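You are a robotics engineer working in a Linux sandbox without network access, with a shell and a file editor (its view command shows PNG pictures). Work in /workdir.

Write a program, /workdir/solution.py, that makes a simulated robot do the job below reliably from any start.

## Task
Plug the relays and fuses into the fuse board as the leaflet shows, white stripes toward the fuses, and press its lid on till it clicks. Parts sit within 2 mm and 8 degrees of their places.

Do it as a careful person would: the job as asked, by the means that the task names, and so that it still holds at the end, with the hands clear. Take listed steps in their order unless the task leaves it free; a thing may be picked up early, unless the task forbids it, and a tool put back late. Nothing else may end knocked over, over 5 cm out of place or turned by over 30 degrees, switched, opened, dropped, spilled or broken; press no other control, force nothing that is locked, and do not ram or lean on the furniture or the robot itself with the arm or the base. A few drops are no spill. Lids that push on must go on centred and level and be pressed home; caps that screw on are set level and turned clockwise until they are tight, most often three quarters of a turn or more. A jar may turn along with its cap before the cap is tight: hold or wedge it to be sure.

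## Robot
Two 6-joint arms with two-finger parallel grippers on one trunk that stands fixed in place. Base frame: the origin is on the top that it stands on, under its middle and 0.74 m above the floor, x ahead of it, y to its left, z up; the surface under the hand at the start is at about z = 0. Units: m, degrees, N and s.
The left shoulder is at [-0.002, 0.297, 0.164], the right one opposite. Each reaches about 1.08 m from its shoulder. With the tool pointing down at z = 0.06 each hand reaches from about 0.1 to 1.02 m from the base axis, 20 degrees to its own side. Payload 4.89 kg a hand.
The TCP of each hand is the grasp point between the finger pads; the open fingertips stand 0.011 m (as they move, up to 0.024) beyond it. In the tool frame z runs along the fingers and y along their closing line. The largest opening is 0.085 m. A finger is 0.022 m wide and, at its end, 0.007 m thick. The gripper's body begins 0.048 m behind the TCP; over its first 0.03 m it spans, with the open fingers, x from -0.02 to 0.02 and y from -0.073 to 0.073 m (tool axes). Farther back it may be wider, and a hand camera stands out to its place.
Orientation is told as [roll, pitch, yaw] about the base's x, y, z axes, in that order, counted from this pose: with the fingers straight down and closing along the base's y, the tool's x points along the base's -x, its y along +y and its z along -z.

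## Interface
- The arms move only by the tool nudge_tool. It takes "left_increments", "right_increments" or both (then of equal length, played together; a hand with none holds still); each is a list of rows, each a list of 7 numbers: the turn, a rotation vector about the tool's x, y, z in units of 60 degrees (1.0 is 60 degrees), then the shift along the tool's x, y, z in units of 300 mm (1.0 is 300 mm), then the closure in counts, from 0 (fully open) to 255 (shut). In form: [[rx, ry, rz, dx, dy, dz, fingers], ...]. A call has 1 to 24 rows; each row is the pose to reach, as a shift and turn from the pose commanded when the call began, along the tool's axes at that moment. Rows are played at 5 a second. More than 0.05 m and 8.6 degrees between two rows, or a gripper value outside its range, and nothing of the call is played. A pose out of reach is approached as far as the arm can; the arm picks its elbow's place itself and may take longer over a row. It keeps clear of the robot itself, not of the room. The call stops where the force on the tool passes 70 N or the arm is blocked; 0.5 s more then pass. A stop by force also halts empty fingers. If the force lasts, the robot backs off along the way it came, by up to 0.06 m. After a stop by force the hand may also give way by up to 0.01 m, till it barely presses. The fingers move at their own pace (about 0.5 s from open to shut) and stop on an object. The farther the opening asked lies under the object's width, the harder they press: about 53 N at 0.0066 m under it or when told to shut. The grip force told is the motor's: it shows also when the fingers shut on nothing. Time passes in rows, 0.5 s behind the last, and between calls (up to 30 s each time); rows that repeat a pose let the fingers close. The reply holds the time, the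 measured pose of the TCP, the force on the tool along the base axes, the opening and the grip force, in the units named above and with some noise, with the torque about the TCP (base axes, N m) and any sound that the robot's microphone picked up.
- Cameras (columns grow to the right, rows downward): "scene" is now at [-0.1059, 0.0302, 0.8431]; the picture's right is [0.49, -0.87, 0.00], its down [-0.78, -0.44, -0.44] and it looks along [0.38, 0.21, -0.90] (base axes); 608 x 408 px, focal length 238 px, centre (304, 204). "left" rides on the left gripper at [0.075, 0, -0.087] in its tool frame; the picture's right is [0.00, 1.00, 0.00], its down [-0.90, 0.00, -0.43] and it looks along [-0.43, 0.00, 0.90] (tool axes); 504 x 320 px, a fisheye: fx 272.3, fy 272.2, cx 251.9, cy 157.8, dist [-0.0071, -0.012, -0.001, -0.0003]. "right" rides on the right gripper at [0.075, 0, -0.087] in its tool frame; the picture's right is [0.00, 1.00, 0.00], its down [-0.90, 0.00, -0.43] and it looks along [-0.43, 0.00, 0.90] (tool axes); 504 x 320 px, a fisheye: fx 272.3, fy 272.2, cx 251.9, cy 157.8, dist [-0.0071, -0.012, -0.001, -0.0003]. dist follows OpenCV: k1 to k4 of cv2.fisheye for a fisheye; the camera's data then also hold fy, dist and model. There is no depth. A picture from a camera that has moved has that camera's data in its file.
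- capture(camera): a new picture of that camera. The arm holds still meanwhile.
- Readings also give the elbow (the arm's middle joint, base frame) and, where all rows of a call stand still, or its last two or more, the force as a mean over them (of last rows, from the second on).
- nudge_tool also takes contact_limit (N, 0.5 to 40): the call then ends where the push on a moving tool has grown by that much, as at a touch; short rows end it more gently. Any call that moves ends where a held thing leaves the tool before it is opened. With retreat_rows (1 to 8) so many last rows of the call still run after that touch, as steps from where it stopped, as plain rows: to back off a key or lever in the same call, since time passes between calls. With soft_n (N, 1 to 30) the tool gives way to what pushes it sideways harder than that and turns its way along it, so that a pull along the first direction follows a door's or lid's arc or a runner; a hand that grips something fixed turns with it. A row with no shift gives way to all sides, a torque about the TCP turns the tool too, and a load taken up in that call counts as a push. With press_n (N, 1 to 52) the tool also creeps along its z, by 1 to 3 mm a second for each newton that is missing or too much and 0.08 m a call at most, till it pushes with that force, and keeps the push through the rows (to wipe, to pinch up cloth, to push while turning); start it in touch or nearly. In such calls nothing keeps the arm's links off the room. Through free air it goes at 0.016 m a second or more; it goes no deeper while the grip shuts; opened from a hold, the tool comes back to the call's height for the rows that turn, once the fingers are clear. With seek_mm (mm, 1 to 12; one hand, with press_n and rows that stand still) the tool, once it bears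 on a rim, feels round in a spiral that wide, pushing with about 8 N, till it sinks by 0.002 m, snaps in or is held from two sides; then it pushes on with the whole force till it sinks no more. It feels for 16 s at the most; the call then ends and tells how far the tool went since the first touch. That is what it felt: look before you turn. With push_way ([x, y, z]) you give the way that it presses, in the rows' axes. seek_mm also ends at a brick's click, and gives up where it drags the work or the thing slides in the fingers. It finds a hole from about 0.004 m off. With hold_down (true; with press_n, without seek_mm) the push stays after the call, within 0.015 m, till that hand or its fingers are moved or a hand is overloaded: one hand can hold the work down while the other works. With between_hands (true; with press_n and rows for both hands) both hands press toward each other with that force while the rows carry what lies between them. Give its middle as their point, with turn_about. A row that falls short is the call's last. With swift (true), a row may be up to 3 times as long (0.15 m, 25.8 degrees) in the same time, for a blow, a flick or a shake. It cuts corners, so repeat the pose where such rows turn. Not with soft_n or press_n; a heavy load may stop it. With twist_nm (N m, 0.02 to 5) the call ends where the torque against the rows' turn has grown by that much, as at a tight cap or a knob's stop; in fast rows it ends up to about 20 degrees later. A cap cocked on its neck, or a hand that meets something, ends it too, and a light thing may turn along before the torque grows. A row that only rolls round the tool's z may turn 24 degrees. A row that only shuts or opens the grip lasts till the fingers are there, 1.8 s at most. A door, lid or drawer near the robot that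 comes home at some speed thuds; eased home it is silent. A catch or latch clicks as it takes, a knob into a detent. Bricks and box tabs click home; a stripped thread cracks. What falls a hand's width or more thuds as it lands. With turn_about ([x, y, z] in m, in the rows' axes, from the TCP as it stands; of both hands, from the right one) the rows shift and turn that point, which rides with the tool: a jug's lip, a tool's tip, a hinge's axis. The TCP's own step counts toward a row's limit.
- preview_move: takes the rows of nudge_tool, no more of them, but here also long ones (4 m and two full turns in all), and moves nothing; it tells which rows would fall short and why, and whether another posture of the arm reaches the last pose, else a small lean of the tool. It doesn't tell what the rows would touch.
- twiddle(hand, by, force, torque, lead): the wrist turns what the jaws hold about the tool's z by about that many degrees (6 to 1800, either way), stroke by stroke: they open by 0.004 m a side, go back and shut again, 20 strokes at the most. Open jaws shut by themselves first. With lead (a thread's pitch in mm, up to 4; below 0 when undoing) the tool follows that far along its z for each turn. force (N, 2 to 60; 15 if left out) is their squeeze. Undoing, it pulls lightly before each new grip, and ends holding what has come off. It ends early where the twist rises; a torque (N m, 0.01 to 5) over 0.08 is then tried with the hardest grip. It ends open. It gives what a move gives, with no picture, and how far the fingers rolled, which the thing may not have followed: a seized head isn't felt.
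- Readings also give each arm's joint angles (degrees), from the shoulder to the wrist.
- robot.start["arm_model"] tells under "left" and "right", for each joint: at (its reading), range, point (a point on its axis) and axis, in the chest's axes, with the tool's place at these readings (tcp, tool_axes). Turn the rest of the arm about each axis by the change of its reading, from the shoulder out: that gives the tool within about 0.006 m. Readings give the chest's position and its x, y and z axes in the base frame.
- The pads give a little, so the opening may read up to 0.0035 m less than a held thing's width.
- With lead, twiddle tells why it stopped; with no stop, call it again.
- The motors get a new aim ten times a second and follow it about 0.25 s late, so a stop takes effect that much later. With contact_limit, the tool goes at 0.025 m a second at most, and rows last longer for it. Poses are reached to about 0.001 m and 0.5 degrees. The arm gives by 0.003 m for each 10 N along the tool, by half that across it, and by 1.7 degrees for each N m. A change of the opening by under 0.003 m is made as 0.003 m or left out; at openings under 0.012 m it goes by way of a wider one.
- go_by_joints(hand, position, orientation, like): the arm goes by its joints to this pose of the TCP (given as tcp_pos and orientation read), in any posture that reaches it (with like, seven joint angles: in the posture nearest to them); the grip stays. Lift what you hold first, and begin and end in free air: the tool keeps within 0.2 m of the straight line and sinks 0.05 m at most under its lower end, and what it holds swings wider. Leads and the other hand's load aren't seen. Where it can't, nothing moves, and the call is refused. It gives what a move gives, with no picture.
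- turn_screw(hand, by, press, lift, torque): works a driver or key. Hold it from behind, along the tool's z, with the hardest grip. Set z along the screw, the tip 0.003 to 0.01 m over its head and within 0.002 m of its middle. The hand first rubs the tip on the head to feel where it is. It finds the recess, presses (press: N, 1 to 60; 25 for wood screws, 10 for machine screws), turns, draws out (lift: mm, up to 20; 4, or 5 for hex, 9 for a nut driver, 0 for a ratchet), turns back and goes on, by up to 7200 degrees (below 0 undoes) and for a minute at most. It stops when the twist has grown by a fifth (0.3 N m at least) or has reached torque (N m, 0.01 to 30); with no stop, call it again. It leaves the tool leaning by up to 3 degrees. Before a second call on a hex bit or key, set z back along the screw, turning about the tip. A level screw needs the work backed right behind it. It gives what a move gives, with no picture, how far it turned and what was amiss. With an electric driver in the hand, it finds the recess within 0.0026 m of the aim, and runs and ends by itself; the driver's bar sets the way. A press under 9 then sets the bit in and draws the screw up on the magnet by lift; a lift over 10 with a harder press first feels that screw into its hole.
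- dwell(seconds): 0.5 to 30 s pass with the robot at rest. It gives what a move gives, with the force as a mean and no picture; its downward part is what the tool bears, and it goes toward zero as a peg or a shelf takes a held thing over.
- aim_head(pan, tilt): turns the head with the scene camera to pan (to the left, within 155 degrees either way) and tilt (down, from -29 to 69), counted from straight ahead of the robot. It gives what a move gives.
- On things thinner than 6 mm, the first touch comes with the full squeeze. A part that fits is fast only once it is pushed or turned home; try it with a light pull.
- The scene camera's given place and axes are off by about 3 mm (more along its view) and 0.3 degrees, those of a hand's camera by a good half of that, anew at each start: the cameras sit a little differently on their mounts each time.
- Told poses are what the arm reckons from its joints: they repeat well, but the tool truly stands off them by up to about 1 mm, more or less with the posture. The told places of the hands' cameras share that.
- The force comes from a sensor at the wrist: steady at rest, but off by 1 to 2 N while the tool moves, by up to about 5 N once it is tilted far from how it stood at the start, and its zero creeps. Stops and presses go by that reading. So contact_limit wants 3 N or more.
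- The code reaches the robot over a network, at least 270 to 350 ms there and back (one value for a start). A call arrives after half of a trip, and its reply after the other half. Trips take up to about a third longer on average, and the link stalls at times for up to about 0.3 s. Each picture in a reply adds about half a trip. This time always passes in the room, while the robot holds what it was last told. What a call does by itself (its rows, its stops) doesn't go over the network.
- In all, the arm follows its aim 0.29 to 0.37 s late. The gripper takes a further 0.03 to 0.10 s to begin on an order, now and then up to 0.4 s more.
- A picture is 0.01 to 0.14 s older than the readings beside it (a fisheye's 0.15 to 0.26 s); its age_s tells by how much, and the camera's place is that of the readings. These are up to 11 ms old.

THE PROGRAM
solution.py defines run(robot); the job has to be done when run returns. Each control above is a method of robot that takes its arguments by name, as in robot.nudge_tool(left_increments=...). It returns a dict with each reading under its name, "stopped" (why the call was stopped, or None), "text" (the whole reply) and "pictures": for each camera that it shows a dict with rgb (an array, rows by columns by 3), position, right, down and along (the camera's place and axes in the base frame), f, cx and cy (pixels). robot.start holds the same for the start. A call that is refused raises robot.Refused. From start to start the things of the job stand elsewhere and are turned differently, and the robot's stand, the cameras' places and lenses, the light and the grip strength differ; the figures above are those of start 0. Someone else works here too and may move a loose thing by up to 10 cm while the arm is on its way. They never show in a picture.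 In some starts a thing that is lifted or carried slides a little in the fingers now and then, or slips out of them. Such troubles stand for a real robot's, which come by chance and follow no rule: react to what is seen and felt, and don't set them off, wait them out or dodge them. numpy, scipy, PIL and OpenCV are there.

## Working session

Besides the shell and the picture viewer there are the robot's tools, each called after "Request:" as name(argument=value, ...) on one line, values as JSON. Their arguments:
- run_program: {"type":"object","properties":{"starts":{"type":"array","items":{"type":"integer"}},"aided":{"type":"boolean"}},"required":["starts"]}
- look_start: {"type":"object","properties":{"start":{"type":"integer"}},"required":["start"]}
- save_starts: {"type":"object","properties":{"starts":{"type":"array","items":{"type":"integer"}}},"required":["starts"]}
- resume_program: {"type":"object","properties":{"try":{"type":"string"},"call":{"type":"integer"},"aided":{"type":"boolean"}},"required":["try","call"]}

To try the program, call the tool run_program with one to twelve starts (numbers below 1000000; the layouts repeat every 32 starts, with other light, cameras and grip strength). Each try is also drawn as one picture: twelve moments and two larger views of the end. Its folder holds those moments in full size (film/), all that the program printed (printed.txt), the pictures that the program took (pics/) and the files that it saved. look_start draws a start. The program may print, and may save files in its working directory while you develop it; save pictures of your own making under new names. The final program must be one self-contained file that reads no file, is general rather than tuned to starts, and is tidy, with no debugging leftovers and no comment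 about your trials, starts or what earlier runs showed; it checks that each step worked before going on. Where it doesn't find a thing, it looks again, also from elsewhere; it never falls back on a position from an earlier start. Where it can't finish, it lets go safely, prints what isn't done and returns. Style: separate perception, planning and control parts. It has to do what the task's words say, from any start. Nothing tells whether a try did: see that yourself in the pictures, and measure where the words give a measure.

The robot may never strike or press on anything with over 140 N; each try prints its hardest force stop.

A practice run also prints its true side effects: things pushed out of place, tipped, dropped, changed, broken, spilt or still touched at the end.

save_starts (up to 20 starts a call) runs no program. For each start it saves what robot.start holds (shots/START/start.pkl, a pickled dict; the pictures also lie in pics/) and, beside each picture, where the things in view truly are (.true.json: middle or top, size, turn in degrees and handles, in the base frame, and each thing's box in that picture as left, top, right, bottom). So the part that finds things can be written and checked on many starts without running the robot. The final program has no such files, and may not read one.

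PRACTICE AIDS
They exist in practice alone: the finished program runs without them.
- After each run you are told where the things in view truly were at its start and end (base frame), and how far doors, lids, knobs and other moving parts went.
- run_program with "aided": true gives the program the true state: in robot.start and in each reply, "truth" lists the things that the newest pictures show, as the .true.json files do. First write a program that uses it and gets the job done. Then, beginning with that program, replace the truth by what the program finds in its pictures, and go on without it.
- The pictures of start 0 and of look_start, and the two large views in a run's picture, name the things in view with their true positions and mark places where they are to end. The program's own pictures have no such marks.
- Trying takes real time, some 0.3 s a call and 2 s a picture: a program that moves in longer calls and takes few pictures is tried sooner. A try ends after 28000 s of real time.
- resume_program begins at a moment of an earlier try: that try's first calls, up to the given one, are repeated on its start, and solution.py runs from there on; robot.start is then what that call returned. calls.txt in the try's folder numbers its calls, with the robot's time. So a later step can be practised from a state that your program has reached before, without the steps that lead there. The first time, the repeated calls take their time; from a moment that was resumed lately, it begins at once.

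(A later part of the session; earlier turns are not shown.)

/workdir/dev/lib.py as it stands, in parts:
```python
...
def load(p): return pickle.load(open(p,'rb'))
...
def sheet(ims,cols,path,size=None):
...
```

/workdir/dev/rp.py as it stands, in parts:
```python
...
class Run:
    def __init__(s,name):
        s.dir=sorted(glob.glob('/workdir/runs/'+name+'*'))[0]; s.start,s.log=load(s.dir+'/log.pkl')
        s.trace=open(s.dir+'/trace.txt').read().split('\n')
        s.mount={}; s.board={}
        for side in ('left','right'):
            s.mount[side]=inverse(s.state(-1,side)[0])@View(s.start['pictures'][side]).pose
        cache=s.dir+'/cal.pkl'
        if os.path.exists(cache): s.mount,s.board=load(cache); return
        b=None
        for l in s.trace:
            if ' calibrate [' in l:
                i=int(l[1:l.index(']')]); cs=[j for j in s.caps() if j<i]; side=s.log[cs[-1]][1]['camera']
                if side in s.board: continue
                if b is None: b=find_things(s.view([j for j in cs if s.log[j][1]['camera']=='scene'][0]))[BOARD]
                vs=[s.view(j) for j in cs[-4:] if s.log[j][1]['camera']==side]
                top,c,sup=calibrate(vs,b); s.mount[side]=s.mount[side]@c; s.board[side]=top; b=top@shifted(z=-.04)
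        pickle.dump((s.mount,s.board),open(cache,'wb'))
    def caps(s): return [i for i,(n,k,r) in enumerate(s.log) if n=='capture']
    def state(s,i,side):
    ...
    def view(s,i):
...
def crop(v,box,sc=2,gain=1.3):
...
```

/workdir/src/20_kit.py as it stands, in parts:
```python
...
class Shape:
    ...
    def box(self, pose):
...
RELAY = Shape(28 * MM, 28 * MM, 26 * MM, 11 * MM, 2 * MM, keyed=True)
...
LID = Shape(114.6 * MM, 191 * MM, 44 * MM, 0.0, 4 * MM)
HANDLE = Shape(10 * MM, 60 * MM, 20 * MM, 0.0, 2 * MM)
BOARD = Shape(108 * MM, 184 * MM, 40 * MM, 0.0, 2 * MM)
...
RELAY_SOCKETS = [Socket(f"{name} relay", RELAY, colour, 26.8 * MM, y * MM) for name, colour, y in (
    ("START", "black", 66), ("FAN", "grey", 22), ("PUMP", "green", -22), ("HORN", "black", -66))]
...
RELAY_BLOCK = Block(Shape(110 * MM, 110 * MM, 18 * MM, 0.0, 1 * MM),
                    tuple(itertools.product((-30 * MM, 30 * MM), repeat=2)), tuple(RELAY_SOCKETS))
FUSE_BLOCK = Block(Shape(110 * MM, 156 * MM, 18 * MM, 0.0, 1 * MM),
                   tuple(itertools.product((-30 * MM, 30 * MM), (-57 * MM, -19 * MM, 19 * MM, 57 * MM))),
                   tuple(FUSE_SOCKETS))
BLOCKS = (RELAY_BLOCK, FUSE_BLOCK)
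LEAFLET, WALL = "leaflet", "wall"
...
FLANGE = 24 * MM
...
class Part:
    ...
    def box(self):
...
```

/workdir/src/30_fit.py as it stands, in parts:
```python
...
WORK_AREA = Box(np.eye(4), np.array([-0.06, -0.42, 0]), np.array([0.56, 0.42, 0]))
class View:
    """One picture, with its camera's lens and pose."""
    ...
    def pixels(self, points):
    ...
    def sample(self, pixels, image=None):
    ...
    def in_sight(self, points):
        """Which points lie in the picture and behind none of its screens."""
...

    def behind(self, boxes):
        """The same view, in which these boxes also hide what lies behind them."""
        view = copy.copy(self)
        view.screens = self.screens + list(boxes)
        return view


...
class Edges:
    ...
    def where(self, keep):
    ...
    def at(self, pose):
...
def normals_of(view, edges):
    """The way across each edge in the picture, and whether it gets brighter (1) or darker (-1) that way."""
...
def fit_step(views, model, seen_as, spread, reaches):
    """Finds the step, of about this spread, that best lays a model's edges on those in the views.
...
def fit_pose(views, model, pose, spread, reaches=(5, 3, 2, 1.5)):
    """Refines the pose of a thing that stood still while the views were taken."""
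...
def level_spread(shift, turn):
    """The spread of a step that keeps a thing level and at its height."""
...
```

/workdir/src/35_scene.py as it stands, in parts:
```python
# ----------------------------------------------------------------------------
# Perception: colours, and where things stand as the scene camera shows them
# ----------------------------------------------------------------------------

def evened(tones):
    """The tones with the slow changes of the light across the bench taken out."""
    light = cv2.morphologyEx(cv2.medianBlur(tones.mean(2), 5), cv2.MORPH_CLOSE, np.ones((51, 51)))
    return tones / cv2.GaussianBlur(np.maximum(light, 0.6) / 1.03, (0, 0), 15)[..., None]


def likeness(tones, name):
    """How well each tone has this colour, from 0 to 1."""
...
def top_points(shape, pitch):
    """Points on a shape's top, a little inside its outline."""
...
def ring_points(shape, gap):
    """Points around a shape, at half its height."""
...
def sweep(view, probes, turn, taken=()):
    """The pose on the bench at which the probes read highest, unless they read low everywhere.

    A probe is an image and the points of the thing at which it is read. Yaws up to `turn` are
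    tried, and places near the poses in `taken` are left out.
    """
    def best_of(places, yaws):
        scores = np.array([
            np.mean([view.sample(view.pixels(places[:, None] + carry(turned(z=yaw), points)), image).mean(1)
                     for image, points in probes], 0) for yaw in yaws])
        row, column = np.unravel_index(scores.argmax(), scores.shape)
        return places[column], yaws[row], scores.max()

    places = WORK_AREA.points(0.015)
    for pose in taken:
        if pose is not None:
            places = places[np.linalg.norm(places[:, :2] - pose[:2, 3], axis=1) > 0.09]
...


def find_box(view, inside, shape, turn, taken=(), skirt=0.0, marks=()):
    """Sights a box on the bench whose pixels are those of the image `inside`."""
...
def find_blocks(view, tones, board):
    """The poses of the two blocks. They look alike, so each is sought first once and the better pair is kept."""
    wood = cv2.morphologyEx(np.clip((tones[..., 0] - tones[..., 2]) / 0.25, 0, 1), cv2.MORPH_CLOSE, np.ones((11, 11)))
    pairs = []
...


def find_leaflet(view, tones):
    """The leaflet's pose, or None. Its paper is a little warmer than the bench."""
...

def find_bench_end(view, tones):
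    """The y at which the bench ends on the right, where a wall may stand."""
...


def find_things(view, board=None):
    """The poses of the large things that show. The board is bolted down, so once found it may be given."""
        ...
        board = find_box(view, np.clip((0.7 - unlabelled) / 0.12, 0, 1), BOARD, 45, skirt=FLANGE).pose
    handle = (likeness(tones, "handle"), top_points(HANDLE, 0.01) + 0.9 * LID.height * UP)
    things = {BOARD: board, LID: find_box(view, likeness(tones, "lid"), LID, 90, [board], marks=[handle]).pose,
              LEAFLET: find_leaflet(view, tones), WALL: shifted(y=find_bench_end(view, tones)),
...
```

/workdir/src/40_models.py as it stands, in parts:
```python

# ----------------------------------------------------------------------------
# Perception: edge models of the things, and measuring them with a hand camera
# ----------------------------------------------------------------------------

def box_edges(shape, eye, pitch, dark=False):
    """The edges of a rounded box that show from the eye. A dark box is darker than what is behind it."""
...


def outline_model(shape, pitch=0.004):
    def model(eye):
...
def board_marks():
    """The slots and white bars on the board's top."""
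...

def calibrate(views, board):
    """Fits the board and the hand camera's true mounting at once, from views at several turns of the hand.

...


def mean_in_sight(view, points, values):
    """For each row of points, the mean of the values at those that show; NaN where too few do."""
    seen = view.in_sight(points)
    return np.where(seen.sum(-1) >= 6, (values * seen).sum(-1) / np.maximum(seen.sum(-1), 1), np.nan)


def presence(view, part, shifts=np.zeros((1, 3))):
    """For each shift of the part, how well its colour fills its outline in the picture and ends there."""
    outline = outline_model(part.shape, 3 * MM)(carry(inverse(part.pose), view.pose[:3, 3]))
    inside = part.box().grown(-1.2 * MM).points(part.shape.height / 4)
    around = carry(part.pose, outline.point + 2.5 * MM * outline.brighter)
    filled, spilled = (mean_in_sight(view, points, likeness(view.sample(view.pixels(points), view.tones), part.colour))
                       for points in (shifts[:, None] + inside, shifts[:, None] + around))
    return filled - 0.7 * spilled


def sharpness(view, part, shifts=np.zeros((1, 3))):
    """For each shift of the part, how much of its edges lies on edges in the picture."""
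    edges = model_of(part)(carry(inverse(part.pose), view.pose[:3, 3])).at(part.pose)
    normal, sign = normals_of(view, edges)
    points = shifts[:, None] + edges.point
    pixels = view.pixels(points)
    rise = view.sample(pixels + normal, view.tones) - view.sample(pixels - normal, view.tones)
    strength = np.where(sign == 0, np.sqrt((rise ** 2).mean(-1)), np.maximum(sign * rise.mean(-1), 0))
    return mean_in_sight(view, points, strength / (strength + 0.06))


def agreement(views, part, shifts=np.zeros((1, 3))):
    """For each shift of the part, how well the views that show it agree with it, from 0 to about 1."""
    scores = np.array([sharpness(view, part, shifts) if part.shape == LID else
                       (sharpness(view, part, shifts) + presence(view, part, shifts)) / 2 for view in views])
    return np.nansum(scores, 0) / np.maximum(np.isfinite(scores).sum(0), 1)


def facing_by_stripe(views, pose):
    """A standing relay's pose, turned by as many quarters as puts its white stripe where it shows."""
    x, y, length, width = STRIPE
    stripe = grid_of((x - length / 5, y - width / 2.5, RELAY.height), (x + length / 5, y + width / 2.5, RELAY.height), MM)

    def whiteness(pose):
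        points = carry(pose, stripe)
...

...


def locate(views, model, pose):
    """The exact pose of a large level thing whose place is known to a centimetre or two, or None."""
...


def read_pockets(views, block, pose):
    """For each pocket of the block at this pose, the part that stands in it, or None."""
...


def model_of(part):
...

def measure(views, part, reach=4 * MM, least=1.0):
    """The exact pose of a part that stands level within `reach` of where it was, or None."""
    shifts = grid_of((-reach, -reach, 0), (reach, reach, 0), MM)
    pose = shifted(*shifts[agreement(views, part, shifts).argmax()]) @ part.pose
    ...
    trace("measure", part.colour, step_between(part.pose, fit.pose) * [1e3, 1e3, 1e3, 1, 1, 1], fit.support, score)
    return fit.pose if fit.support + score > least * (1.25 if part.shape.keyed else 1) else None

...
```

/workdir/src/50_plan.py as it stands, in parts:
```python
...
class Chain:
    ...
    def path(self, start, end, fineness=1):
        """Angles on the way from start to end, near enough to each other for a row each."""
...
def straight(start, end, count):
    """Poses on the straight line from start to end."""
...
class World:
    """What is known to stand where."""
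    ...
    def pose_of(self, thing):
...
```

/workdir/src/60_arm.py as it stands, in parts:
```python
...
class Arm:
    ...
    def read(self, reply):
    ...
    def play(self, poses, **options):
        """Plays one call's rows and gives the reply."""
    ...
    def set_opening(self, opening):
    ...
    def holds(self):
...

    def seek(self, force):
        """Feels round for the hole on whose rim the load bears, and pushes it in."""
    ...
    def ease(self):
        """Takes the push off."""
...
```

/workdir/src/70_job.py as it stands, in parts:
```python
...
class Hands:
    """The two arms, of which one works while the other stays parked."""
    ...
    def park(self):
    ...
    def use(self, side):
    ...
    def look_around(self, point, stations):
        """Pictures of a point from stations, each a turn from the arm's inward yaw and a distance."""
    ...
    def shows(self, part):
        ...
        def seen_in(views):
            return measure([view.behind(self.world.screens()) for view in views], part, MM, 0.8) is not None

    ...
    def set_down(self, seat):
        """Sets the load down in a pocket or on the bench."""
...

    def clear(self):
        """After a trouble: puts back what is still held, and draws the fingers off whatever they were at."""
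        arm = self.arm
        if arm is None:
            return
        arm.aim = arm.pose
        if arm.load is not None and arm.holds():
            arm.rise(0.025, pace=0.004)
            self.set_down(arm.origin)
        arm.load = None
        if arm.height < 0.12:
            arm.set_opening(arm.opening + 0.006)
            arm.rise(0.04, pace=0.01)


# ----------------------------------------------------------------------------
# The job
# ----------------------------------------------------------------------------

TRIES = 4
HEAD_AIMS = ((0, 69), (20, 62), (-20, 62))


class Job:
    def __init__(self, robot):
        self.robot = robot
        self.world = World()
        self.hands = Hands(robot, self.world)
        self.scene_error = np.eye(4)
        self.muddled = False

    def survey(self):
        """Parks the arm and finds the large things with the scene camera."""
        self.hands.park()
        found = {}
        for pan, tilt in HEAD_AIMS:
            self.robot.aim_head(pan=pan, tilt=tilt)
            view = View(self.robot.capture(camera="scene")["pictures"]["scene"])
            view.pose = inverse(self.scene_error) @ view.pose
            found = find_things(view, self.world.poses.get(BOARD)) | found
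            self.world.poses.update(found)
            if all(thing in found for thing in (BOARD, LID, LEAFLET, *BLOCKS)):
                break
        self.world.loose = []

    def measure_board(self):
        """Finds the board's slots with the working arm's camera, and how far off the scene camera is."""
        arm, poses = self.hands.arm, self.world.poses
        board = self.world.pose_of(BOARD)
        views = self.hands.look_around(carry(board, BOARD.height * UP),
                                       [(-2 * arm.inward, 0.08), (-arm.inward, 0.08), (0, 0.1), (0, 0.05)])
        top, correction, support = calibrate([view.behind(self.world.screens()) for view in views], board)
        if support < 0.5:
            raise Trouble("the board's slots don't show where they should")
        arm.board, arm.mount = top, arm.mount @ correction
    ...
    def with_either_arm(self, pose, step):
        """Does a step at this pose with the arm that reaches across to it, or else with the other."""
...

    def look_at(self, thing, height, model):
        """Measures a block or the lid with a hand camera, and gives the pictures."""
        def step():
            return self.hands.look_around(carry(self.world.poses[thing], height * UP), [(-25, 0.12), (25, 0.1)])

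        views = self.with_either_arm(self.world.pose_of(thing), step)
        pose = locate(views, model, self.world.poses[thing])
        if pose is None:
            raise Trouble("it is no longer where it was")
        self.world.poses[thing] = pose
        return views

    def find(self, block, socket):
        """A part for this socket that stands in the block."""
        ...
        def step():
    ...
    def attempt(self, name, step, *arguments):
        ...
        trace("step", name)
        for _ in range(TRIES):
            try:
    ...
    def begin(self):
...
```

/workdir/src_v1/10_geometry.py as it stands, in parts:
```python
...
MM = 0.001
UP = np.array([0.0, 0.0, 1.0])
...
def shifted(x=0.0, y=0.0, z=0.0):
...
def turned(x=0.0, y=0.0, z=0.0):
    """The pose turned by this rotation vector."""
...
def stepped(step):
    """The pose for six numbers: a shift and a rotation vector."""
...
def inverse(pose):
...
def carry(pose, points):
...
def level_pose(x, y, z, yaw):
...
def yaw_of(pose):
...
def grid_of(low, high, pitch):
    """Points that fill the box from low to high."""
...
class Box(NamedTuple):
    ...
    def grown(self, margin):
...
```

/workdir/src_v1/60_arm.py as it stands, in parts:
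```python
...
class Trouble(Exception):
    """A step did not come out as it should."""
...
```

View /workdir/tmp/a.png

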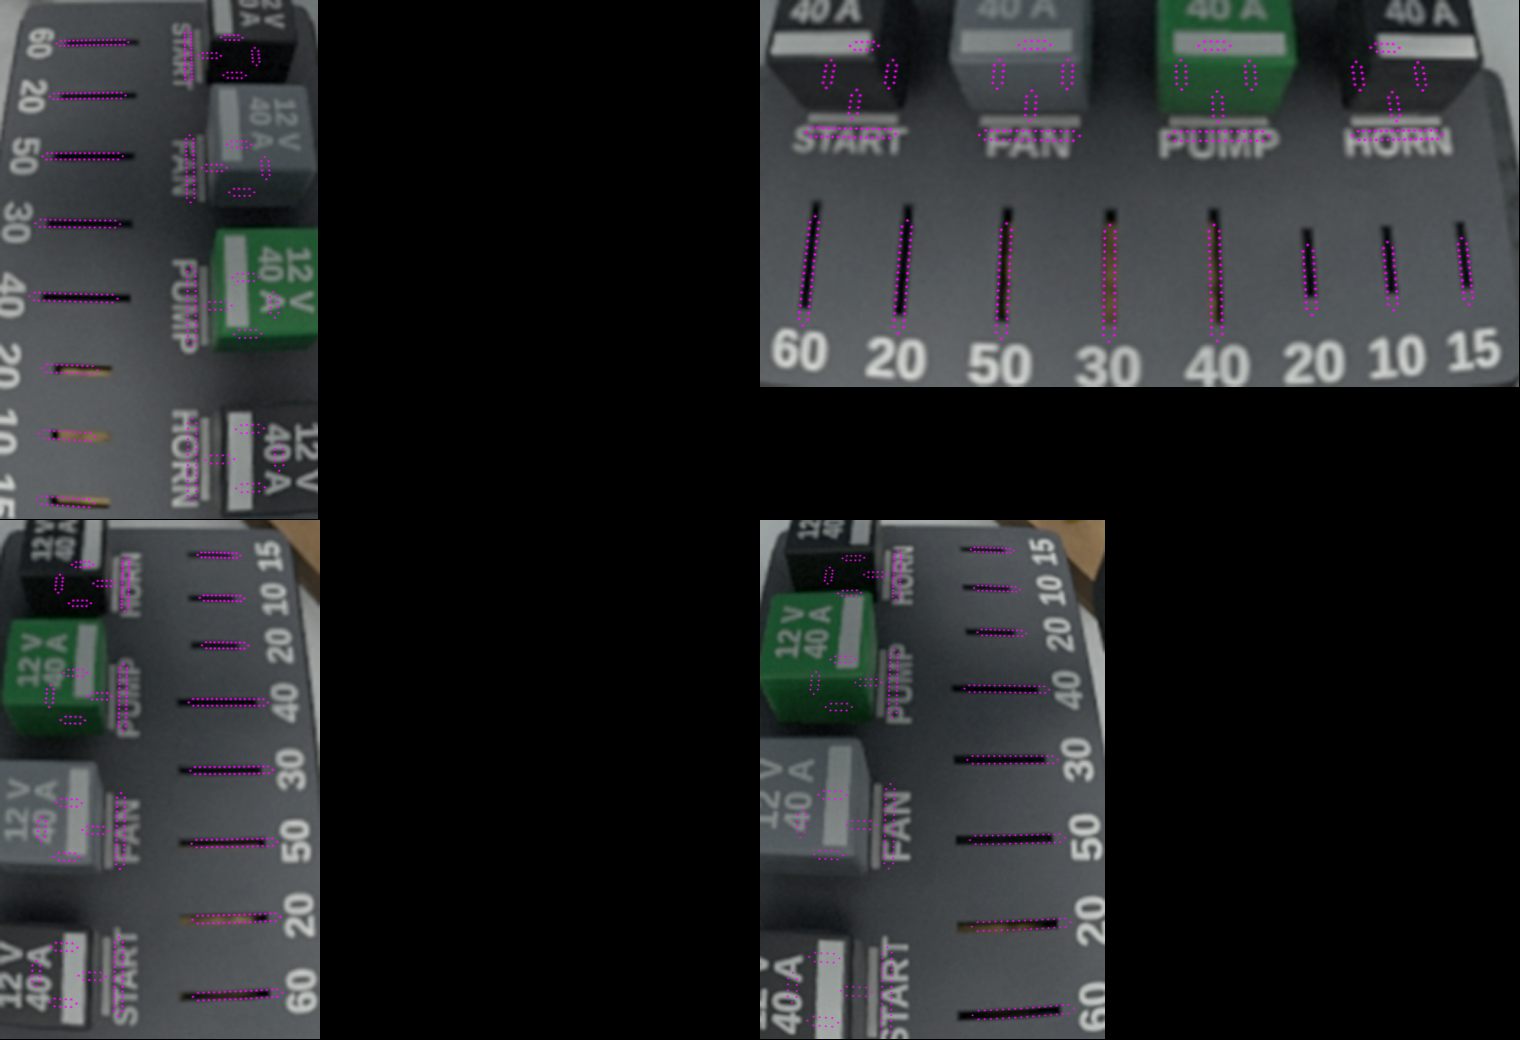

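```bash
cd /workdir && cat > dev/t15.py <<'E'
exec(open('/workdir/dev/rp.py').read())
r=Run('019_start39')
ims=[]
for i in [j for j in r.caps() if r.log[j][1]['camera']=='scene'][:3]:
    v=r.view(i); tones=evened(v.tones)
    f=find_things(v); print(i,f[LID][:2,3],yaw_of(f[LID]))
    inside=cv2.GaussianBlur(likeness(tones,'lid'),(0,0),2); h=likeness(tones,'handle')
    for pose in (level_pose(.257,.258,0,-5),f[LID]):
        print([v.sample(v.pixels(carry(pose,p))[None],im).mean().round(2) for im,p in [(inside,top_points(LID,.024)),(1-inside,ring_points(LID,np.array([0.008+LID.height/6,0.008]))),(h,top_points(HANDLE,.01)+.9*LID.height*UP)]])
ims=[crop(v,(100,100,400,320),2)[::-1,::-1],cv2.cvtColor(cv2.resize((likeness(tones,'lid')*255).astype(np.uint8)[100:320,100:400],None,fx=2,fy=2),8),cv2.cvtColor(cv2.resize((h*255).astype(np.uint8)[100:320,100:400],None,fx=2,fy=2),8)]
sheet(ims,3,'/workdir/tmp/a.png')
E
python dev/t15.py
```

```text
5 [0.264 0.269] -5.218744950725764
[np.float32(0.78), np.float32(0.72), np.float32(0.87)]
[np.float32(0.77), np.float32(0.74), np.float32(1.0)]
105 [0.264 0.269] -5.287123062298374
[np.float32(0.78), np.float32(0.73), np.float32(0.87)]
[np.float32(0.77), np.float32(0.75), np.float32(1.0)]
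278 [0.264 0.269] -5.199056734261172
[np.float32(0.78), np.float32(0.73), np.float32(0.87)]
[np.float32(0.78), np.float32(0.75), np.float32(1.0)]
```

View /workdir/tmp/a.png

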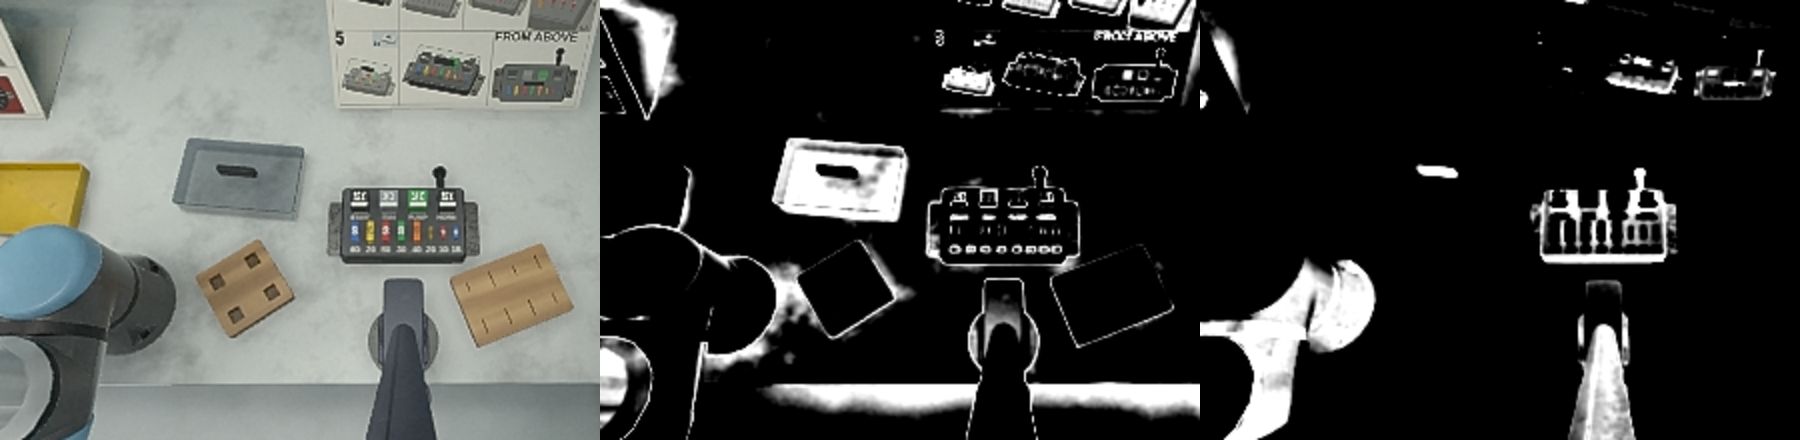

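```bash
cd /workdir && python - <<'E'
p='src/35_scene.py'
s=open(p).read()
s=s.replace('''        scores = np.array([
            np.mean([view.sample(view.pixels(places[:, None] + carry(turned(z=yaw), points)), image).mean(1)
                     for image, points in probes], 0) for yaw in yaws])
''','''        readings = [[view.sample(view.pixels(places[:, None] + carry(turned(z=yaw), points)), image).mean(1)
                     for image, points in probes] for yaw in yaws]
        scores = np.maximum(readings, 0).prod(1) ** (1 / len(probes))
''')
s=s.replace('''The pose on the bench at which the probes read highest, unless they read low everywhere.''','''The pose on the bench at which all the probes read high, if there is one.''')
s=s.replace('''    handle = (likeness(tones, "handle"), top_points(HANDLE, 0.01) + 0.9 * LID.height * UP)
''','''    handle = (cv2.dilate(likeness(tones, "handle"), np.ones((5, 5))), top_points(HANDLE, 0.01) + 0.9 * LID.height * UP)
''')
open(p,'w').write(s)

p='src/40_models.py'
s=open(p).read()
old=s[s.index('def calibrate('):s.index('def presence(')]
new='''def mean_in_sight(view, points, values):
    """For each row of points, the mean of the values at those that show; NaN where too few do."""
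    seen = view.in_sight(points)
    return np.where(seen.sum(-1) >= 6, (values * seen).sum(-1) / np.maximum(seen.sum(-1), 1), np.nan)


def mean_of_views(scores):
    """The mean of the views' scores, over the views that have one."""
    return np.nansum(scores, 0) / np.maximum(np.isfinite(scores).sum(0), 1)


def level_shifts(reach, pitch=MM):
    return grid_of((-reach, -reach, 0), (reach, reach, 0), pitch)


def sharpness(view, model, pose, shifts=NO_SHIFT):
    """For each shift of the model from this pose, how much of its edges lies on edges in the picture."""
    edges = model(carry(inverse(pose), view.pose[:3, 3])).at(pose)
    normal, sign = normals_of(view, edges)
    points = shifts[:, None] + edges.point
    pixels = view.pixels(points)
    rise = view.sample(pixels + normal, view.tones) - view.sample(pixels - normal, view.tones)
    strength = np.where(sign == 0, np.sqrt((rise ** 2).mean(-1)), np.maximum(sign * rise.mean(-1), 0))
    return mean_in_sight(view, points, strength / (strength + 0.06))


def calibrate(views, board):
    """Fits the board and the hand camera's true mounting at once, from views at several turns of the hand.

    Gives the pose of the board's top, the camera's correction, and the share of the marks found.
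    """
    def fit_from(top):
        fit = fit_step(views, lambda eye: marks,
                       lambda step: [inverse(view.pose @ stepped(step[6:])) @ top @ stepped(step[:6]) for view in views],
                       [5 * MM, 5 * MM, 0.01 * MM, 0.2, 0.2, 2] + [2 * MM] * 3 + [0.3] * 3, (9, 6, 4, 3, 2, 1.5))
        trace("calibrate", fit.step * np.tile([1e3, 1e3, 1e3, 1, 1, 1], 2), fit.support)
        return top @ stepped(fit.step[:6]), stepped(fit.step[6:]), fit.support

    marks = board_marks()
    for reaches in ((20, 12), (6, 3)):
        board = fit_pose(views, outline_model(BOARD), board, level_spread(0.01, 3), reaches).pose
    return max((fit_from(board @ shifted(*shift, BOARD.height)) for shift in STARTING_SHIFTS), key=lambda fit: fit[2])


'''
s=s.replace(old,new)
old=s[s.index('def sharpness(view, part'):s.index('def facing_by_stripe')]
new='''def agreement(views, part, shifts=NO_SHIFT):
    """For each shift of the part, how well the views that show it agree with it, from 0 to about 1."""
    edges = mean_of_views([sharpness(view, model_of(part), part.pose, shifts) for view in views])
    return edges if part.shape == LID else (edges + mean_of_views([presence(view, part, shifts) for view in views])) / 2


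'''
s=s.replace(old,new)
s=s.replace("def presence(view, part, shifts=np.zeros((1, 3))):","def presence(view, part, shifts=NO_SHIFT):")
s=s.replace('''def box_edges(shape, eye, pitch, dark=False):''','''NO_SHIFT = np.zeros((1, 3))
STARTING_SHIFTS = 4 * MM * np.array([[0, 0], [1, 0], [-1, 0], [0, 1], [0, -1]])


def box_edges(shape, eye, pitch, dark=False):''')
s=s.replace("shifts = grid_of((-reach, -reach, 0), (reach, reach, 0), MM)","shifts = level_shifts(reach)")
s=s.replace("def measure(views, part, reach=4 * MM, least=1.0):","def measure(views, part, reach=4 * MM):")
s=s.replace("fit.support + score > least * (1.25 if part.shape.keyed else 1)","fit.support + score > (1.0 if part.shape.keyed else 0.85)")
open(p,'w').write(s)
p='src/70_job.py'
s=open(p).read()
s=s.replace("part, MM, 0.8) is not None","part, MM) is not None").replace("if support < 0.5:","if support < 0.75:")
open(p,'w').write(s)
E
cat > dev/t16.py <<'E'
exec(open('/workdir/dev/lib.py').read())
import time
rng=np.random.default_rng(int(sys.argv[1]))
SC=[]
def trace(*w):
    if w[0]=='sweep': SC.append(w[1])
seen=set()
for d in sorted(glob.glob('/workdir/runs/01[5-9]*')+glob.glob('/workdir/runs/0[2-9]*'))[::-1]:
    s=d.split('start')[-1]
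    if s in seen or not os.path.exists(d+'/log.pkl'): continue
    seen.add(s)
    st,log=load(d+'/log.pkl')
    cs=[r for n,k,r in log if n=='capture' and k['camera']=='scene']
    for r in [cs[0],cs[min(2,len(cs)-1)]]:
        if 'truth' not in r: continue
        p=dict(r['pictures']['scene']); p['rgb']=cv2.imdecode(p['rgb'],1); v=View(p)
        sh=np.r_[rng.uniform(-.008,.008,2),0]; v.pose=shifted(*sh)@v.pose
        SC.clear(); t0=time.time(); f=find_things(v); out=[]
        for key,name in ((BOARD,'fuse board'),(LID,'clear lid'),(LEAFLET,'fuse board leaflet'),(RELAY_BLOCK,'relay block'),(FUSE_BLOCK,'fuse block')):
            t=[t for t in r['truth'] if t['name']==name]
            if key not in f: out.append(name+' MISSING'); continue
            if not t: out.append('    -    '); continue
            c=np.array(t[0]['centre'][:2]); e=np.linalg.norm(f[key][:2,3]-sh[:2]-c)*1e3; a=(yaw_of(f[key])-t[0]['yaw']-90+45)%90-45
            out.append('%3.0f %4.1f%s'%(e,a,'!' if e>(30 if key==LEAFLET else 18) else ' '))
        print(s.rjust(3),' | '.join(out),np.round(SC,2),'%.1fs'%(time.time()-t0))
E
python dev/t16.py 0
```

```text
  6     -     |  10  0.1  |     -     |     -     |     -     [0.92 0.85 0.93 0.81 0.75 0.9  0.86] 6.8s
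  6     -     |   2 -0.3  |     -     |     -     |     -     [0.9  0.84 0.95 0.91 0.9  0.9  0.91] 6.8s
 46     -     |  13 -5.7  |     -     |     -     |     -     [0.92 0.83 0.99 0.81 0.89 0.89 0.81] 5.7s
 46     -     |  13 -6.8  |     -     |     -     |     -     [0.89 0.83 1.   0.89 0.89 0.89 0.89] 6.5s
 41     -     |  10 -7.7  |     -     |     -     |     -     [0.91 0.84 1.   0.85 0.87 0.87 0.85] 5.1s
 41     -     |   3 -0.4  |     -     |     -     |     -     [0.89 0.84 1.   0.88 0.87 0.87 0.88] 5.5s
 39     -     |   8 -6.0  |     -     |     -     |     -     [0.91 0.84 0.98 0.85 0.88 0.88 0.85] 5.2s
 39     -     |  13 -0.1  |     -     |     -     |     -     [0.89 0.84 0.98 0.89 0.88 0.88 0.89] 5.7s
 33     -     |   6 -0.2  |     -     |     -     |     -     [0.89 0.85 1.   0.83 0.83 0.83 0.83] 5.0s
 33     -     |   5 -0.2  |     -     |     -     |     -     [0.88 0.84 0.99 0.86 0.83 0.83 0.86] 5.1s
 19     -     |   9  0.2  |     -     |     -     |     -     [0.83 0.84 0.92 0.79 0.72 0.87 0.82] 5.5s
 19     -     |   9  0.1  |     -     |     -     |     -     [0.81 0.84 0.93 0.86 0.86 0.86 0.86] 6.5s
 18     -     |   5  0.4  |     -     |     -     |     -     [0.88 0.82 0.99 0.83 0.84 0.84 0.83] 4.8s
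 18     -     |   5  0.3  |     -     |     -     |     -     [0.86 0.81 1.   0.87 0.84 0.84 0.87] 5.2s
 17     -     |  12 -0.1  |     -     |     -     |     -     [0.91 0.84 0.96 0.85 0.89 0.89 0.85] 4.7s
 17     -     |  14 -5.3  |     -     |     -     |     -     [0.89 0.84 0.97 0.88 0.88 0.88 0.88] 5.7s
 13     -     |   8  0.2  |     -     |     -     |     -     [0.92 0.85 0.85 0.84 0.91 0.91 0.84] 5.1s
 13     -     |   8  0.2  |     -     |     -     |     -     [0.9  0.85 0.88 0.9  0.91 0.91 0.9 ] 5.9s
 12     -     |   4  0.4  |     -     |     -     |     -     [0.89 0.83 0.91 0.84 0.87 0.87 0.84] 5.0s
 12     -     |  13  0.4  |     -     |     -     |     -     [0.87 0.83 0.92 0.87 0.86 0.86 0.87] 5.6s
 11     -     |   6  0.2  |     -     |     -     |     -     [0.93 0.89 0.94 0.84 0.89 0.89 0.84] 5.3s
 11     -     |   6  0.2  |     -     |     -     |     -     [0.91 0.89 0.95 0.9  0.88 0.88 0.9 ] 5.3s
 10     -     |   3 -0.6  |     -     |     -     |     -     [0.87 0.86 0.99 0.84 0.83 0.83 0.84] 4.9s
 10     -     |   3 -0.7  |     -     |     -     |     -     [0.87 0.86 0.99 0.86 0.83 0.83 0.86] 6.0s
  2     -     |  15 -7.3  |     -     |     -     |     -     [0.9  0.84 0.94 0.84 0.87 0.87 0.84] 5.1s
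  2     -     |  15 -6.8  |     -     |     -     |     -     [0.89 0.84 0.95 0.85 0.86 0.86 0.85] 5.8s
 15     -     |  10  0.6  |     -     |     -     |     -     [0.87 0.84 0.99 0.81 0.84 0.84 0.81] 5.5s
 15     -     |   2  8.2  |     -     |     -     |     -     [0.87 0.84 0.99 0.85 0.84 0.84 0.85] 6.2s
  9     -     |   5 -0.3  |     -     |     -     |     -     [0.91 0.85 1.   0.87 0.87 0.87 0.87] 5.8s
  9     -     |   5 -0.4  |     -     |     -     |     -     [0.89 0.85 1.   0.89 0.87 0.87 0.89] 6.0s
  8     -     |   9  0.1  |     -     |     -     |     -     [0.92 0.83 0.96 0.85 0.87 0.87 0.85] 5.1s
  8     -     |  13  0.3  |     -     |     -     |     -     [0.9  0.83 0.97 0.89 0.86 0.86 0.89] 5.5s
  7     -     |   6 -0.5  |     -     |     -     |     -     [0.93 0.86 0.99 0.87 0.89 0.89 0.87] 5.7s
  7     -     |   5 -0.1  |     -     |     -     |     -     [0.9  0.84 0.99 0.9  0.89 0.89 0.9 ] 6.9s
  5     -     |   6  0.1  |     -     |     -     |     -     [0.93 0.86 1.   0.86 0.9  0.9  0.86] 5.2s
  5     -     |   6  0.1  |     -     |     -     |     -     [0.9  0.85 1.   0.91 0.9  0.9  0.91] 5.8s
 16     -     |   4 -0.0  |     -     |     -     |     -     [0.91 0.86 1.01 0.83 0.87 0.87 0.83] 6.2s
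 16     -     |   4  0.0  |     -     |     -     |     -     [0.89 0.86 1.01 0.87 0.87 0.87 0.87] 7.0s
 14     -     |   3  0.3  |     -     |     -     |     -     [0.91 0.83 0.96 0.82 0.88 0.88 0.82] 5.3s
 14     -     |   9 -7.9  |     -     |     -     |     -     [0.89 0.83 0.96 0.88 0.88 0.88 0.88] 5.8s
  4     -     |   2  5.5  |     -     |     -     |     -     [0.88 0.83 0.98 0.84 0.87 0.87 0.84] 6.2s
  4     -     |   7  0.7  |     -     |     -     |     -     [0.88 0.83 0.97 0.87 0.87 0.87 0.87] 6.9s
  3     -     |   3  0.2  |     -     |     -     |     -     [0.89 0.87 1.   0.84 0.89 0.89 0.84] 5.0s
  3     -     |   3  0.2  |     -     |     -     |     -     [0.86 0.86 1.   0.91 0.89 0.89 0.91] 5.6s
  1     -     |   1 -0.3  |     -     |     -     |     -     [0.91 0.86 1.   0.84 0.85 0.85 0.84] 5.9s
  1     -     |   1 -0.4  |     -     |     -     |     -     [0.89 0.86 1.   0.89 0.85 0.85 0.89] 7.2s
```

```bash
cd /workdir && python - <<'E'
p='src/35_scene.py'
s=open(p).read()
s=s.replace('''    handle = (cv2.dilate(likeness(tones, "handle"), np.ones((5, 5))), top_points(HANDLE, 0.01) + 0.9 * LID.height * UP)
''','''    dark = likeness(tones, "handle")
    handle = ((dark + cv2.dilate(dark, np.ones((5, 5)))) / 2, top_points(HANDLE, 0.01) + 0.9 * LID.height * UP)
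''')
open(p,'w').write(s)
E
python - <<'E'
import pickle
st,log=pickle.load(open('/workdir/runs/019_start6/log.pkl','rb'))
for n,k,r in log:
    if n=='capture' and k['camera']=='scene': print([t['name'] for t in r['truth']]); break
E
python dev/t16.py 1 | awk '{print $1,$4,$5,$6,$13,$14,$15,$16,$17,$18,$19}' | paste - - 
```

```text
['large blue fuse', 'large yellow fuse', 'large red fuse', 'large green fuse', 'large orange fuse', 'black relay', 'grey relay', 'green relay', 'black relay', 'clear lid']
6 10 0.1 | 0.85 0.93 0.86 0.91 0.91 0.86] 6.8s	6 10 0.0 | 0.84 0.94 0.91 0.9 0.9 0.91] 6.9s
46 8 0.5 | 0.83 0.99 0.79 0.72 0.89 0.81] 6.0s	46 8 0.7 | 0.83 1. 0.89 0.89 0.89 0.89] 7.2s
41 3 -0.5 | 0.84 1. 0.85 0.87 0.87 0.85] 5.3s	41 3 -0.6 | 0.84 1. 0.88 0.87 0.87 0.88] 5.2s
39 13 -0.2 | 0.84 0.98 0.85 0.88 0.88 0.85] 5.6s	39 13 -0.2 | 0.84 0.98 0.89 0.88 0.88 0.89] 6.1s
33 5 -0.4 | 0.84 1. 0.83 0.83 0.83 0.83] 5.6s	33 5 -0.5 | 0.84 0.99 0.86 0.83 0.83 0.86] 5.4s
19 8 0.1 | 0.84 0.92 0.82 0.87 0.87 0.82] 5.4s	19 8 0.1 | 0.84 0.93 0.86 0.86 0.86 0.86] 6.1s
18 5 0.4 | 0.82 0.99 0.83 0.84 0.84 0.83] 5.5s	18 5 0.4 | 0.82 1. 0.87 0.84 0.84 0.87] 5.4s
17 12 -0.1 | 0.84 0.96 0.85 0.89 0.89 0.85] 5.6s	17 12 -0.2 | 0.84 0.97 0.88 0.88 0.88 0.88] 5.9s
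13 8 0.2 | 0.85 0.85 0.82 0.73 0.91 0.84] 5.3s	13 8 0.2 | 0.85 0.88 0.9 0.91 0.91 0.9 ]
12 4 0.5 | 0.82 0.91 0.84 0.87 0.87 0.84] 5.5s	12 4 0.4 | 0.82 0.92 0.87 0.86 0.86 0.87] 5.7s
11 6 0.0 | 0.88 0.94 0.84 0.89 0.89 0.84] 5.4s	11 6 -0.1 | 0.88 0.95 0.9 0.88 0.88 0.9 ]
10 2 -0.6 | 0.86 0.99 0.84 0.83 0.83 0.84] 5.6s	10 3 -0.6 | 0.86 0.99 0.86 0.83 0.83 0.86] 6.7s
2 2 -0.1 | 0.83 0.93 0.84 0.87 0.87 0.84] 5.3s	2 2 -0.2 | 0.83 0.95 0.85 0.86 0.86 0.85] 5.3s
15 11 0.2 | 0.83 0.99 0.81 0.84 0.84 0.81] 5.6s	15 11 0.2 | 0.83 0.99 0.85 0.84 0.84 0.85] 7.0s
9 5 -0.3 | 0.85 1. 0.87 0.87 0.87 0.87] 5.6s	9 5 -0.3 | 0.85 1. 0.89 0.87 0.87 0.89] 5.8s
8 5 -0.0 | 0.82 0.96 0.85 0.87 0.87 0.85] 5.6s	8 5 0.0 | 0.82 0.97 0.89 0.86 0.86 0.89] 6.4s
7 7 -0.5 | 0.86 0.99 0.87 0.89 0.89 0.87] 5.4s	7 6 -0.2 | 0.83 0.99 0.9 0.89 0.89 0.9 ]
5 6 0.1 | 0.86 1. 0.87 0.9 0.9 0.87] 5.5s	5 6 -0.0 | 0.85 1.01 0.91 0.9 0.9 0.91] 5.9s
16 4 -0.0 | 0.87 1.01 0.83 0.87 0.87 0.83] 5.7s	16 4 -0.2 | 0.86 1.01 0.87 0.87 0.87 0.87] 5.8s
14 3 0.2 | 0.83 0.97 0.82 0.88 0.88 0.82] 5.4s	14 4 -0.3 | 0.83 0.97 0.88 0.87 0.87 0.88] 6.5s
4 7 -0.3 | 0.82 0.98 0.84 0.87 0.87 0.84] 5.4s	4 7 -0.3 | 0.82 0.97 0.87 0.87 0.87 0.87] 6.3s
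3 3 0.2 | 0.87 1. 0.84 0.89 0.89 0.84] 5.5s	3 3 0.2 | 0.87 1. 0.92 0.89 0.89 0.92] 6.2s
1 1 -0.3 | 0.86 1. 0.84 0.85 0.85 0.84] 6.7s	1 1 -0.4 | 0.86 1. 0.89 0.85 0.85 0.89] 6.2s
```

```bash
cd /workdir && cat > dev/t17.py <<'E'
exec(open('/workdir/dev/rp.py').read())
import time
for d in sorted(glob.glob('/workdir/runs/019*')):
    r=Run(os.path.basename(d)+'/'[:0]) if False else None
    r=Run.__new__(Run); r.dir=d; r.start,r.log=load(d+'/log.pkl'); r.trace=open(d+'/trace.txt').read().split('\n')
    r.mount={side:inverse(r.state(-1,side)[0])@View(r.start['pictures'][side]).pose for side in ('left','right')}
    b=find_things(r.view(r.caps()[0]))[BOARD]; k=0
    for l in r.trace:
        if ' calibrate [' in l:
            i=int(l[1:l.index(']')]); cs=[j for j in r.caps() if j<i][-4:]
            vs=[r.view(j) for j in cs]
            if k: vs=[v.behind([RELAY.box(top@shifted(s.x,s.y)).grown(MM) for s in RELAY_SOCKETS]) for v in vs]
            S=[]
            def trace(*w): S.append(w[-1])
            t0=time.time(); top,c,sup=calibrate(vs,b); b=top@shifted(z=-.04); k+=1
            print(d[-8:],top[:2,3]*1e3,round(yaw_of(top),2),np.round(S,2),'%.1f s'%(time.time()-t0))
E
python dev/t17.py
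```

```text
_start10 [180.273  -0.133] -0.09 [0.98 0.98 0.98 0.6  0.98] 4.6 s
_start10 [180.19   -0.102] -0.14 [0.96 0.96 0.6  0.96 0.96] 3.9 s
_start11 [180.116  -0.166] 0.13 [0.97 0.97 0.97 0.97 0.97] 4.5 s
_start11 [180.738   0.065] -0.01 [0.96 0.96 0.67 0.54 0.96] 4.1 s
_start12 [180.242  -0.155] -0.19 [0.96 0.96 0.44 0.55 0.96] 4.4 s
_start12 [180.234  -0.315] -0.06 [0.95 0.94 0.65 0.95 0.95] 4.0 s
_start13 [180.149   0.03 ] -0.01 [0.97 0.97 0.44 0.97 0.97] 4.5 s
_start13 [180.551   0.043] -0.15 [0.93 0.93 0.68 0.94 0.94] 3.8 s
_start17 [179.941 -50.113] -0.17 [0.97 0.97 0.46 0.34 0.97] 4.5 s
_start17 [180.013 -49.763] -0.17 [0.65 0.94 0.57 0.65 0.65] 4.1 s
_start18 [180.378   0.419] 0.06 [0.96 0.96 0.45 0.96 0.96] 4.5 s
_start18 [180.512   0.182] 0.03 [0.95 0.95 0.58 0.95 0.95] 3.8 s
_start19 [180.061   0.113] 0.08 [0.96 0.96 0.45 0.96 0.96] 4.7 s
_start19 [180.515   0.439] 0.0 [0.96 0.96 0.57 0.96 0.96] 3.8 s
_start33 [180.23    0.145] -0.0 [0.96 0.96 0.96 0.96 0.96] 4.3 s
_start33 [179.679   0.164] 0.19 [0.94 0.94 0.57 0.7  0.79] 4.0 s
_start39 [180.018   0.11 ] -0.04 [0.95 0.95 0.95 0.95 0.95] 4.3 s
_start39 [180.786   0.   ] -0.13 [0.94 0.94 0.59 0.94 0.94] 3.8 s
_start41 [180.271   0.671] 0.02 [0.96 0.96 0.61 0.96 0.96] 4.3 s
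_start41 [180.141  -0.341] 0.12 [0.96 0.96 0.96 0.7  0.96] 3.9 s
_start46 [180.204   0.115] 0.01 [0.96 0.96 0.48 0.96 0.96] 4.5 s
_start46 [180.176   0.045] 0.01 [0.91 0.91 0.56 0.91 0.91] 4.3 s
9_start6 [180.215 -50.656] -0.22 [0.96 0.96 0.96 0.96 0.96] 4.9 s
9_start6 [180.327 -49.936] 0.02 [0.96 0.96 0.96 0.96 0.96] 4.0 s
```

```bash
cd /workdir && python - <<'E'
p='src/40_models.py'
s=open(p).read()
old=s[s.index('    marks = board_marks()\n    for reaches'):s.index('def presence(')]
new='''    marks, rough = board_marks(), fit_outline(views, outline_model(BOARD), board).pose
    guesses = [board] + [rough @ shifted(*shift) for shift in 4 * MM * np.array([[0, 0], [1, 0], [-1, 0], [0, 1], [0, -1]])]
    return max((fit_from(guess @ shifted(z=BOARD.height)) for guess in guesses), key=lambda fit: fit[2])


'''
s=s.replace(old,new)
s=s.replace('STARTING_SHIFTS = 4 * MM * np.array([[0, 0], [1, 0], [-1, 0], [0, 1], [0, -1]])\n','')
s=s.replace('''def calibrate(views, board):''','''def fit_outline(views, model, pose):
    """Fits a large level thing whose place is known to a centimetre or two."""
    rough = fit_pose(views, model, pose, level_spread(0.01, 3), (20, 12))
    return fit_pose(views, model, rough.pose, level_spread(0.01, 3), (6, 3, 2))


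def calibrate(views, board):''')
old=s[s.index('def locate('):s.index('def read_pockets')]
s=s.replace(old,'')
open(p,'w').write(s)

p='src/30_fit.py'
s=open(p).read()
s=s.replace('''    def behind(self, boxes):''','''    def window(self, size):
        """A square of as many pixels as this length covers on the bench below the camera."""
        return np.ones((2 * round(size * self.focal[0] / self.pose[2, 3] / 2) + 1,) * 2)

    def behind(self, boxes):''')
open(p,'w').write(s)

p='src/35_scene.py'
s=open(p).read()
s=s.replace('''def evened(tones):
    """The tones with the slow changes of the light across the bench taken out."""
    light = cv2.morphologyEx(cv2.medianBlur(tones.mean(2), 5), cv2.MORPH_CLOSE, np.ones((51, 51)))
    return tones / cv2''','''def evened(view):
    """The view's tones with the slow changes of the light across the bench taken out."""
    light = cv2.morphologyEx(cv2.medianBlur(view.tones.mean(2), 5), cv2.MORPH_CLOSE, view.window(0.18))
    return view.tones / cv2''')
s=s.replace("cv2.MORPH_CLOSE, np.ones((11, 11)))","cv2.MORPH_CLOSE, view.window(0.035))")
old=s[s.index('def find_bench_end'):]
new='''def find_wall(view, tones):
    """The pose of the bench's end on the right, where a wall may stand."""
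    points = grid_of((0.28, -0.7, 0), (0.5, -0.4, 0), 0.005)
    seen = view.sample(view.pixels(points)[None], tones)[0]
    pale = seen.min(1) > 0.7 * seen.max(1)
    return shifted(y=-0.4 - 0.3 * pale.mean())


def find_board(view, tones):
    unlabelled = cv2.morphologyEx(tones.max(2), cv2.MORPH_OPEN, view.window(0.021))
    return find_box(view, np.clip((0.7 - unlabelled) / 0.12, 0, 1), BOARD, 45, skirt=FLANGE).pose


def find_lid(view, tones, board):
    dark = likeness(tones, "handle")
    handle = (dark + cv2.dilate(dark, view.window(0.014))) / 2, top_points(HANDLE, 0.01) + 0.9 * LID.height * UP
    return find_box(view, likeness(tones, "lid"), LID, 90, [board], marks=[handle]).pose


def find_things(view, board, wide):
    """The poses of the large things that show; of the leaflet and the wall only in a wide view.

    The board is bolted down, so its pose is given once it is known.
    """
    tones = evened(view)
    board = find_board(view, tones) if board is None else board
    things = {BOARD: board, LID: find_lid(view, tones, board), **find_blocks(view, tones, board)}
    if wide:
        things |= {LEAFLET: find_leaflet(view, tones), WALL: find_wall(view, tones)}
    return {thing: pose for thing, pose in things.items() if pose is not None}

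'''
s=s.replace(old,new)
s=s.replace("# Perception: colours, and where things stand as the scene camera shows them","# Perception: colours, and where the large things stand in a view of the whole bench")
open(p,'w').write(s)

p='src/70_job.py'
s=open(p).read()
old=s[s.index('    def clear(self):'):s.index('# ----------------------------------------------------------------------------\n# The job')]
new='''    def clear(self):
        """After a trouble: puts back what is still held, and draws the fingers off whatever they were at.

        What has once failed to go back is lowered onto whatever is under it.
        """
        arm = self.arm
        if arm is None:
            return
        arm.aim = arm.pose
        if arm.load is not None and arm.holds():
            origin, arm.origin = arm.origin, None
            if origin is not None:
                arm.rise(0.025, pace=0.004)
                self.set_down(origin)
            else:
                arm.lower()
        arm.load = None
        if arm.height < 0.12:
            arm.set_opening(arm.opening + 0.006)
            arm.rise(0.04, pace=0.01)


'''
s=s.replace(old,new)
old=s[s.index('TRIES = 4'):s.index('    def measure_board')]
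new='''HEAD_AIMS = ((0, 69), (20, 62), (-20, 62))
TURNS_BY_TRY = (0, 0, 60, -60, 0)


class Job:
    def __init__(self, robot):
        self.robot = robot
        self.world = World()
        self.hands = Hands(robot, self.world)
        self.scene_error = np.eye(4)
        self.muddled, self.tries = False, 0

    def overview(self, source):
        """A view of the whole bench: from the head at an aim, or from high up with the camera of one side's hand."""
        if source in self.hands.arms:
            self.hands.use(source)
            return self.hands.look_around(WORK_AREA.points(1).mean(0), [(0, 0.5)])[0]
        self.hands.park()
        self.robot.aim_head(pan=source[0], tilt=source[1])
        view = View(self.robot.capture(camera="scene")["pictures"]["scene"])
        view.pose = inverse(self.scene_error) @ view.pose
        return view

    def survey(self):
        """Finds the large things, from one place after the other. Each further try begins elsewhere."""
        sources, found = HEAD_AIMS + tuple(self.hands.arms), {}
        for source in sources[self.tries:] + sources[:self.tries]:
            found = find_things(self.overview(source), self.world.poses.get(BOARD), source in HEAD_AIMS) | found
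            self.world.poses.update(found)
            if all(thing in found for thing in (BOARD, LID, *BLOCKS)) and LEAFLET in self.world.poses:
                break
        self.world.loose = []

'''
s=s.replace(old,new)
s=s.replace('''        if support < 0.75:
            raise''','''        if support < 0.75:
            del poses[BOARD]
            raise''')
old=s[s.index('    def look_at('):s.index('    def find(')]
new='''    def look_at(self, thing, height, model):
        """Measures a block or the lid with a hand camera, and gives the pictures."""
        pose, turn = self.world.pose_of(thing), TURNS_BY_TRY[self.tries]
        views = self.with_either_arm(pose, lambda: self.hands.look_around(
            carry(self.world.poses[thing], height * UP), [(turn - 25, 0.12), (turn + 25, 0.1)]))
        fit = fit_outline(views, model, self.world.poses[thing])
        trace("locate", fit.pose[:2, 3] * 1e3, yaw_of(fit.pose), fit.support)
        if fit.support < 0.5:
            raise Trouble("it is no longer where it was")
        self.world.poses[thing] = fit.pose
        return views

'''
s=s.replace(old,new)
s=s.replace("for _ in range(TRIES):","for self.tries in range(len(TURNS_BY_TRY)):")
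open(p,'w').write(s)

p='src/60_arm.py'
s=open(p).read()
s=s.replace('''    def seek(self, force):''','''    def lower(self):
        """Goes down till the load bears on something."""
        if self.force[2] < 4:
            self.play(straight(self.aim, shifted(z=-min(self.height, 0.4)) @ self.aim, 12), contact_limit=4)
        self.ease()

    def seek(self, force):''')
open(p,'w').write(s)
E
sed -i 's/find_things(s.view(\[j for j in cs if s.log\[j\]\[1\]\[.camera.\]==.scene.\]\[0\]))/find_things(s.view([j for j in cs if s.log[j][1]["camera"]=="scene"][0]),None,True)/' dev/rp.py; sed -i 's/find_things(v)/find_things(v,None,True)/' dev/t16.py
cat > dev/x2.py <<'E'
def _run(robot):
    job = Job(robot); job.begin()
    for source in HEAD_AIMS + ("left", "right"):
        f = find_things(job.overview(source), None, source in HEAD_AIMS)
        if source == HEAD_AIMS[0]: job.world.poses.update(f)
        print(source, [(np.round(f[k][:2, 3] * 1e3).astype(int).tolist(), round(yaw_of(f[k]))) if k in f else None for k in (BOARD, LID, *BLOCKS, LEAFLET, WALL)])
    job.hands.park()
E
./mk.sh dev/x2.py
```

```text
(no output)
```

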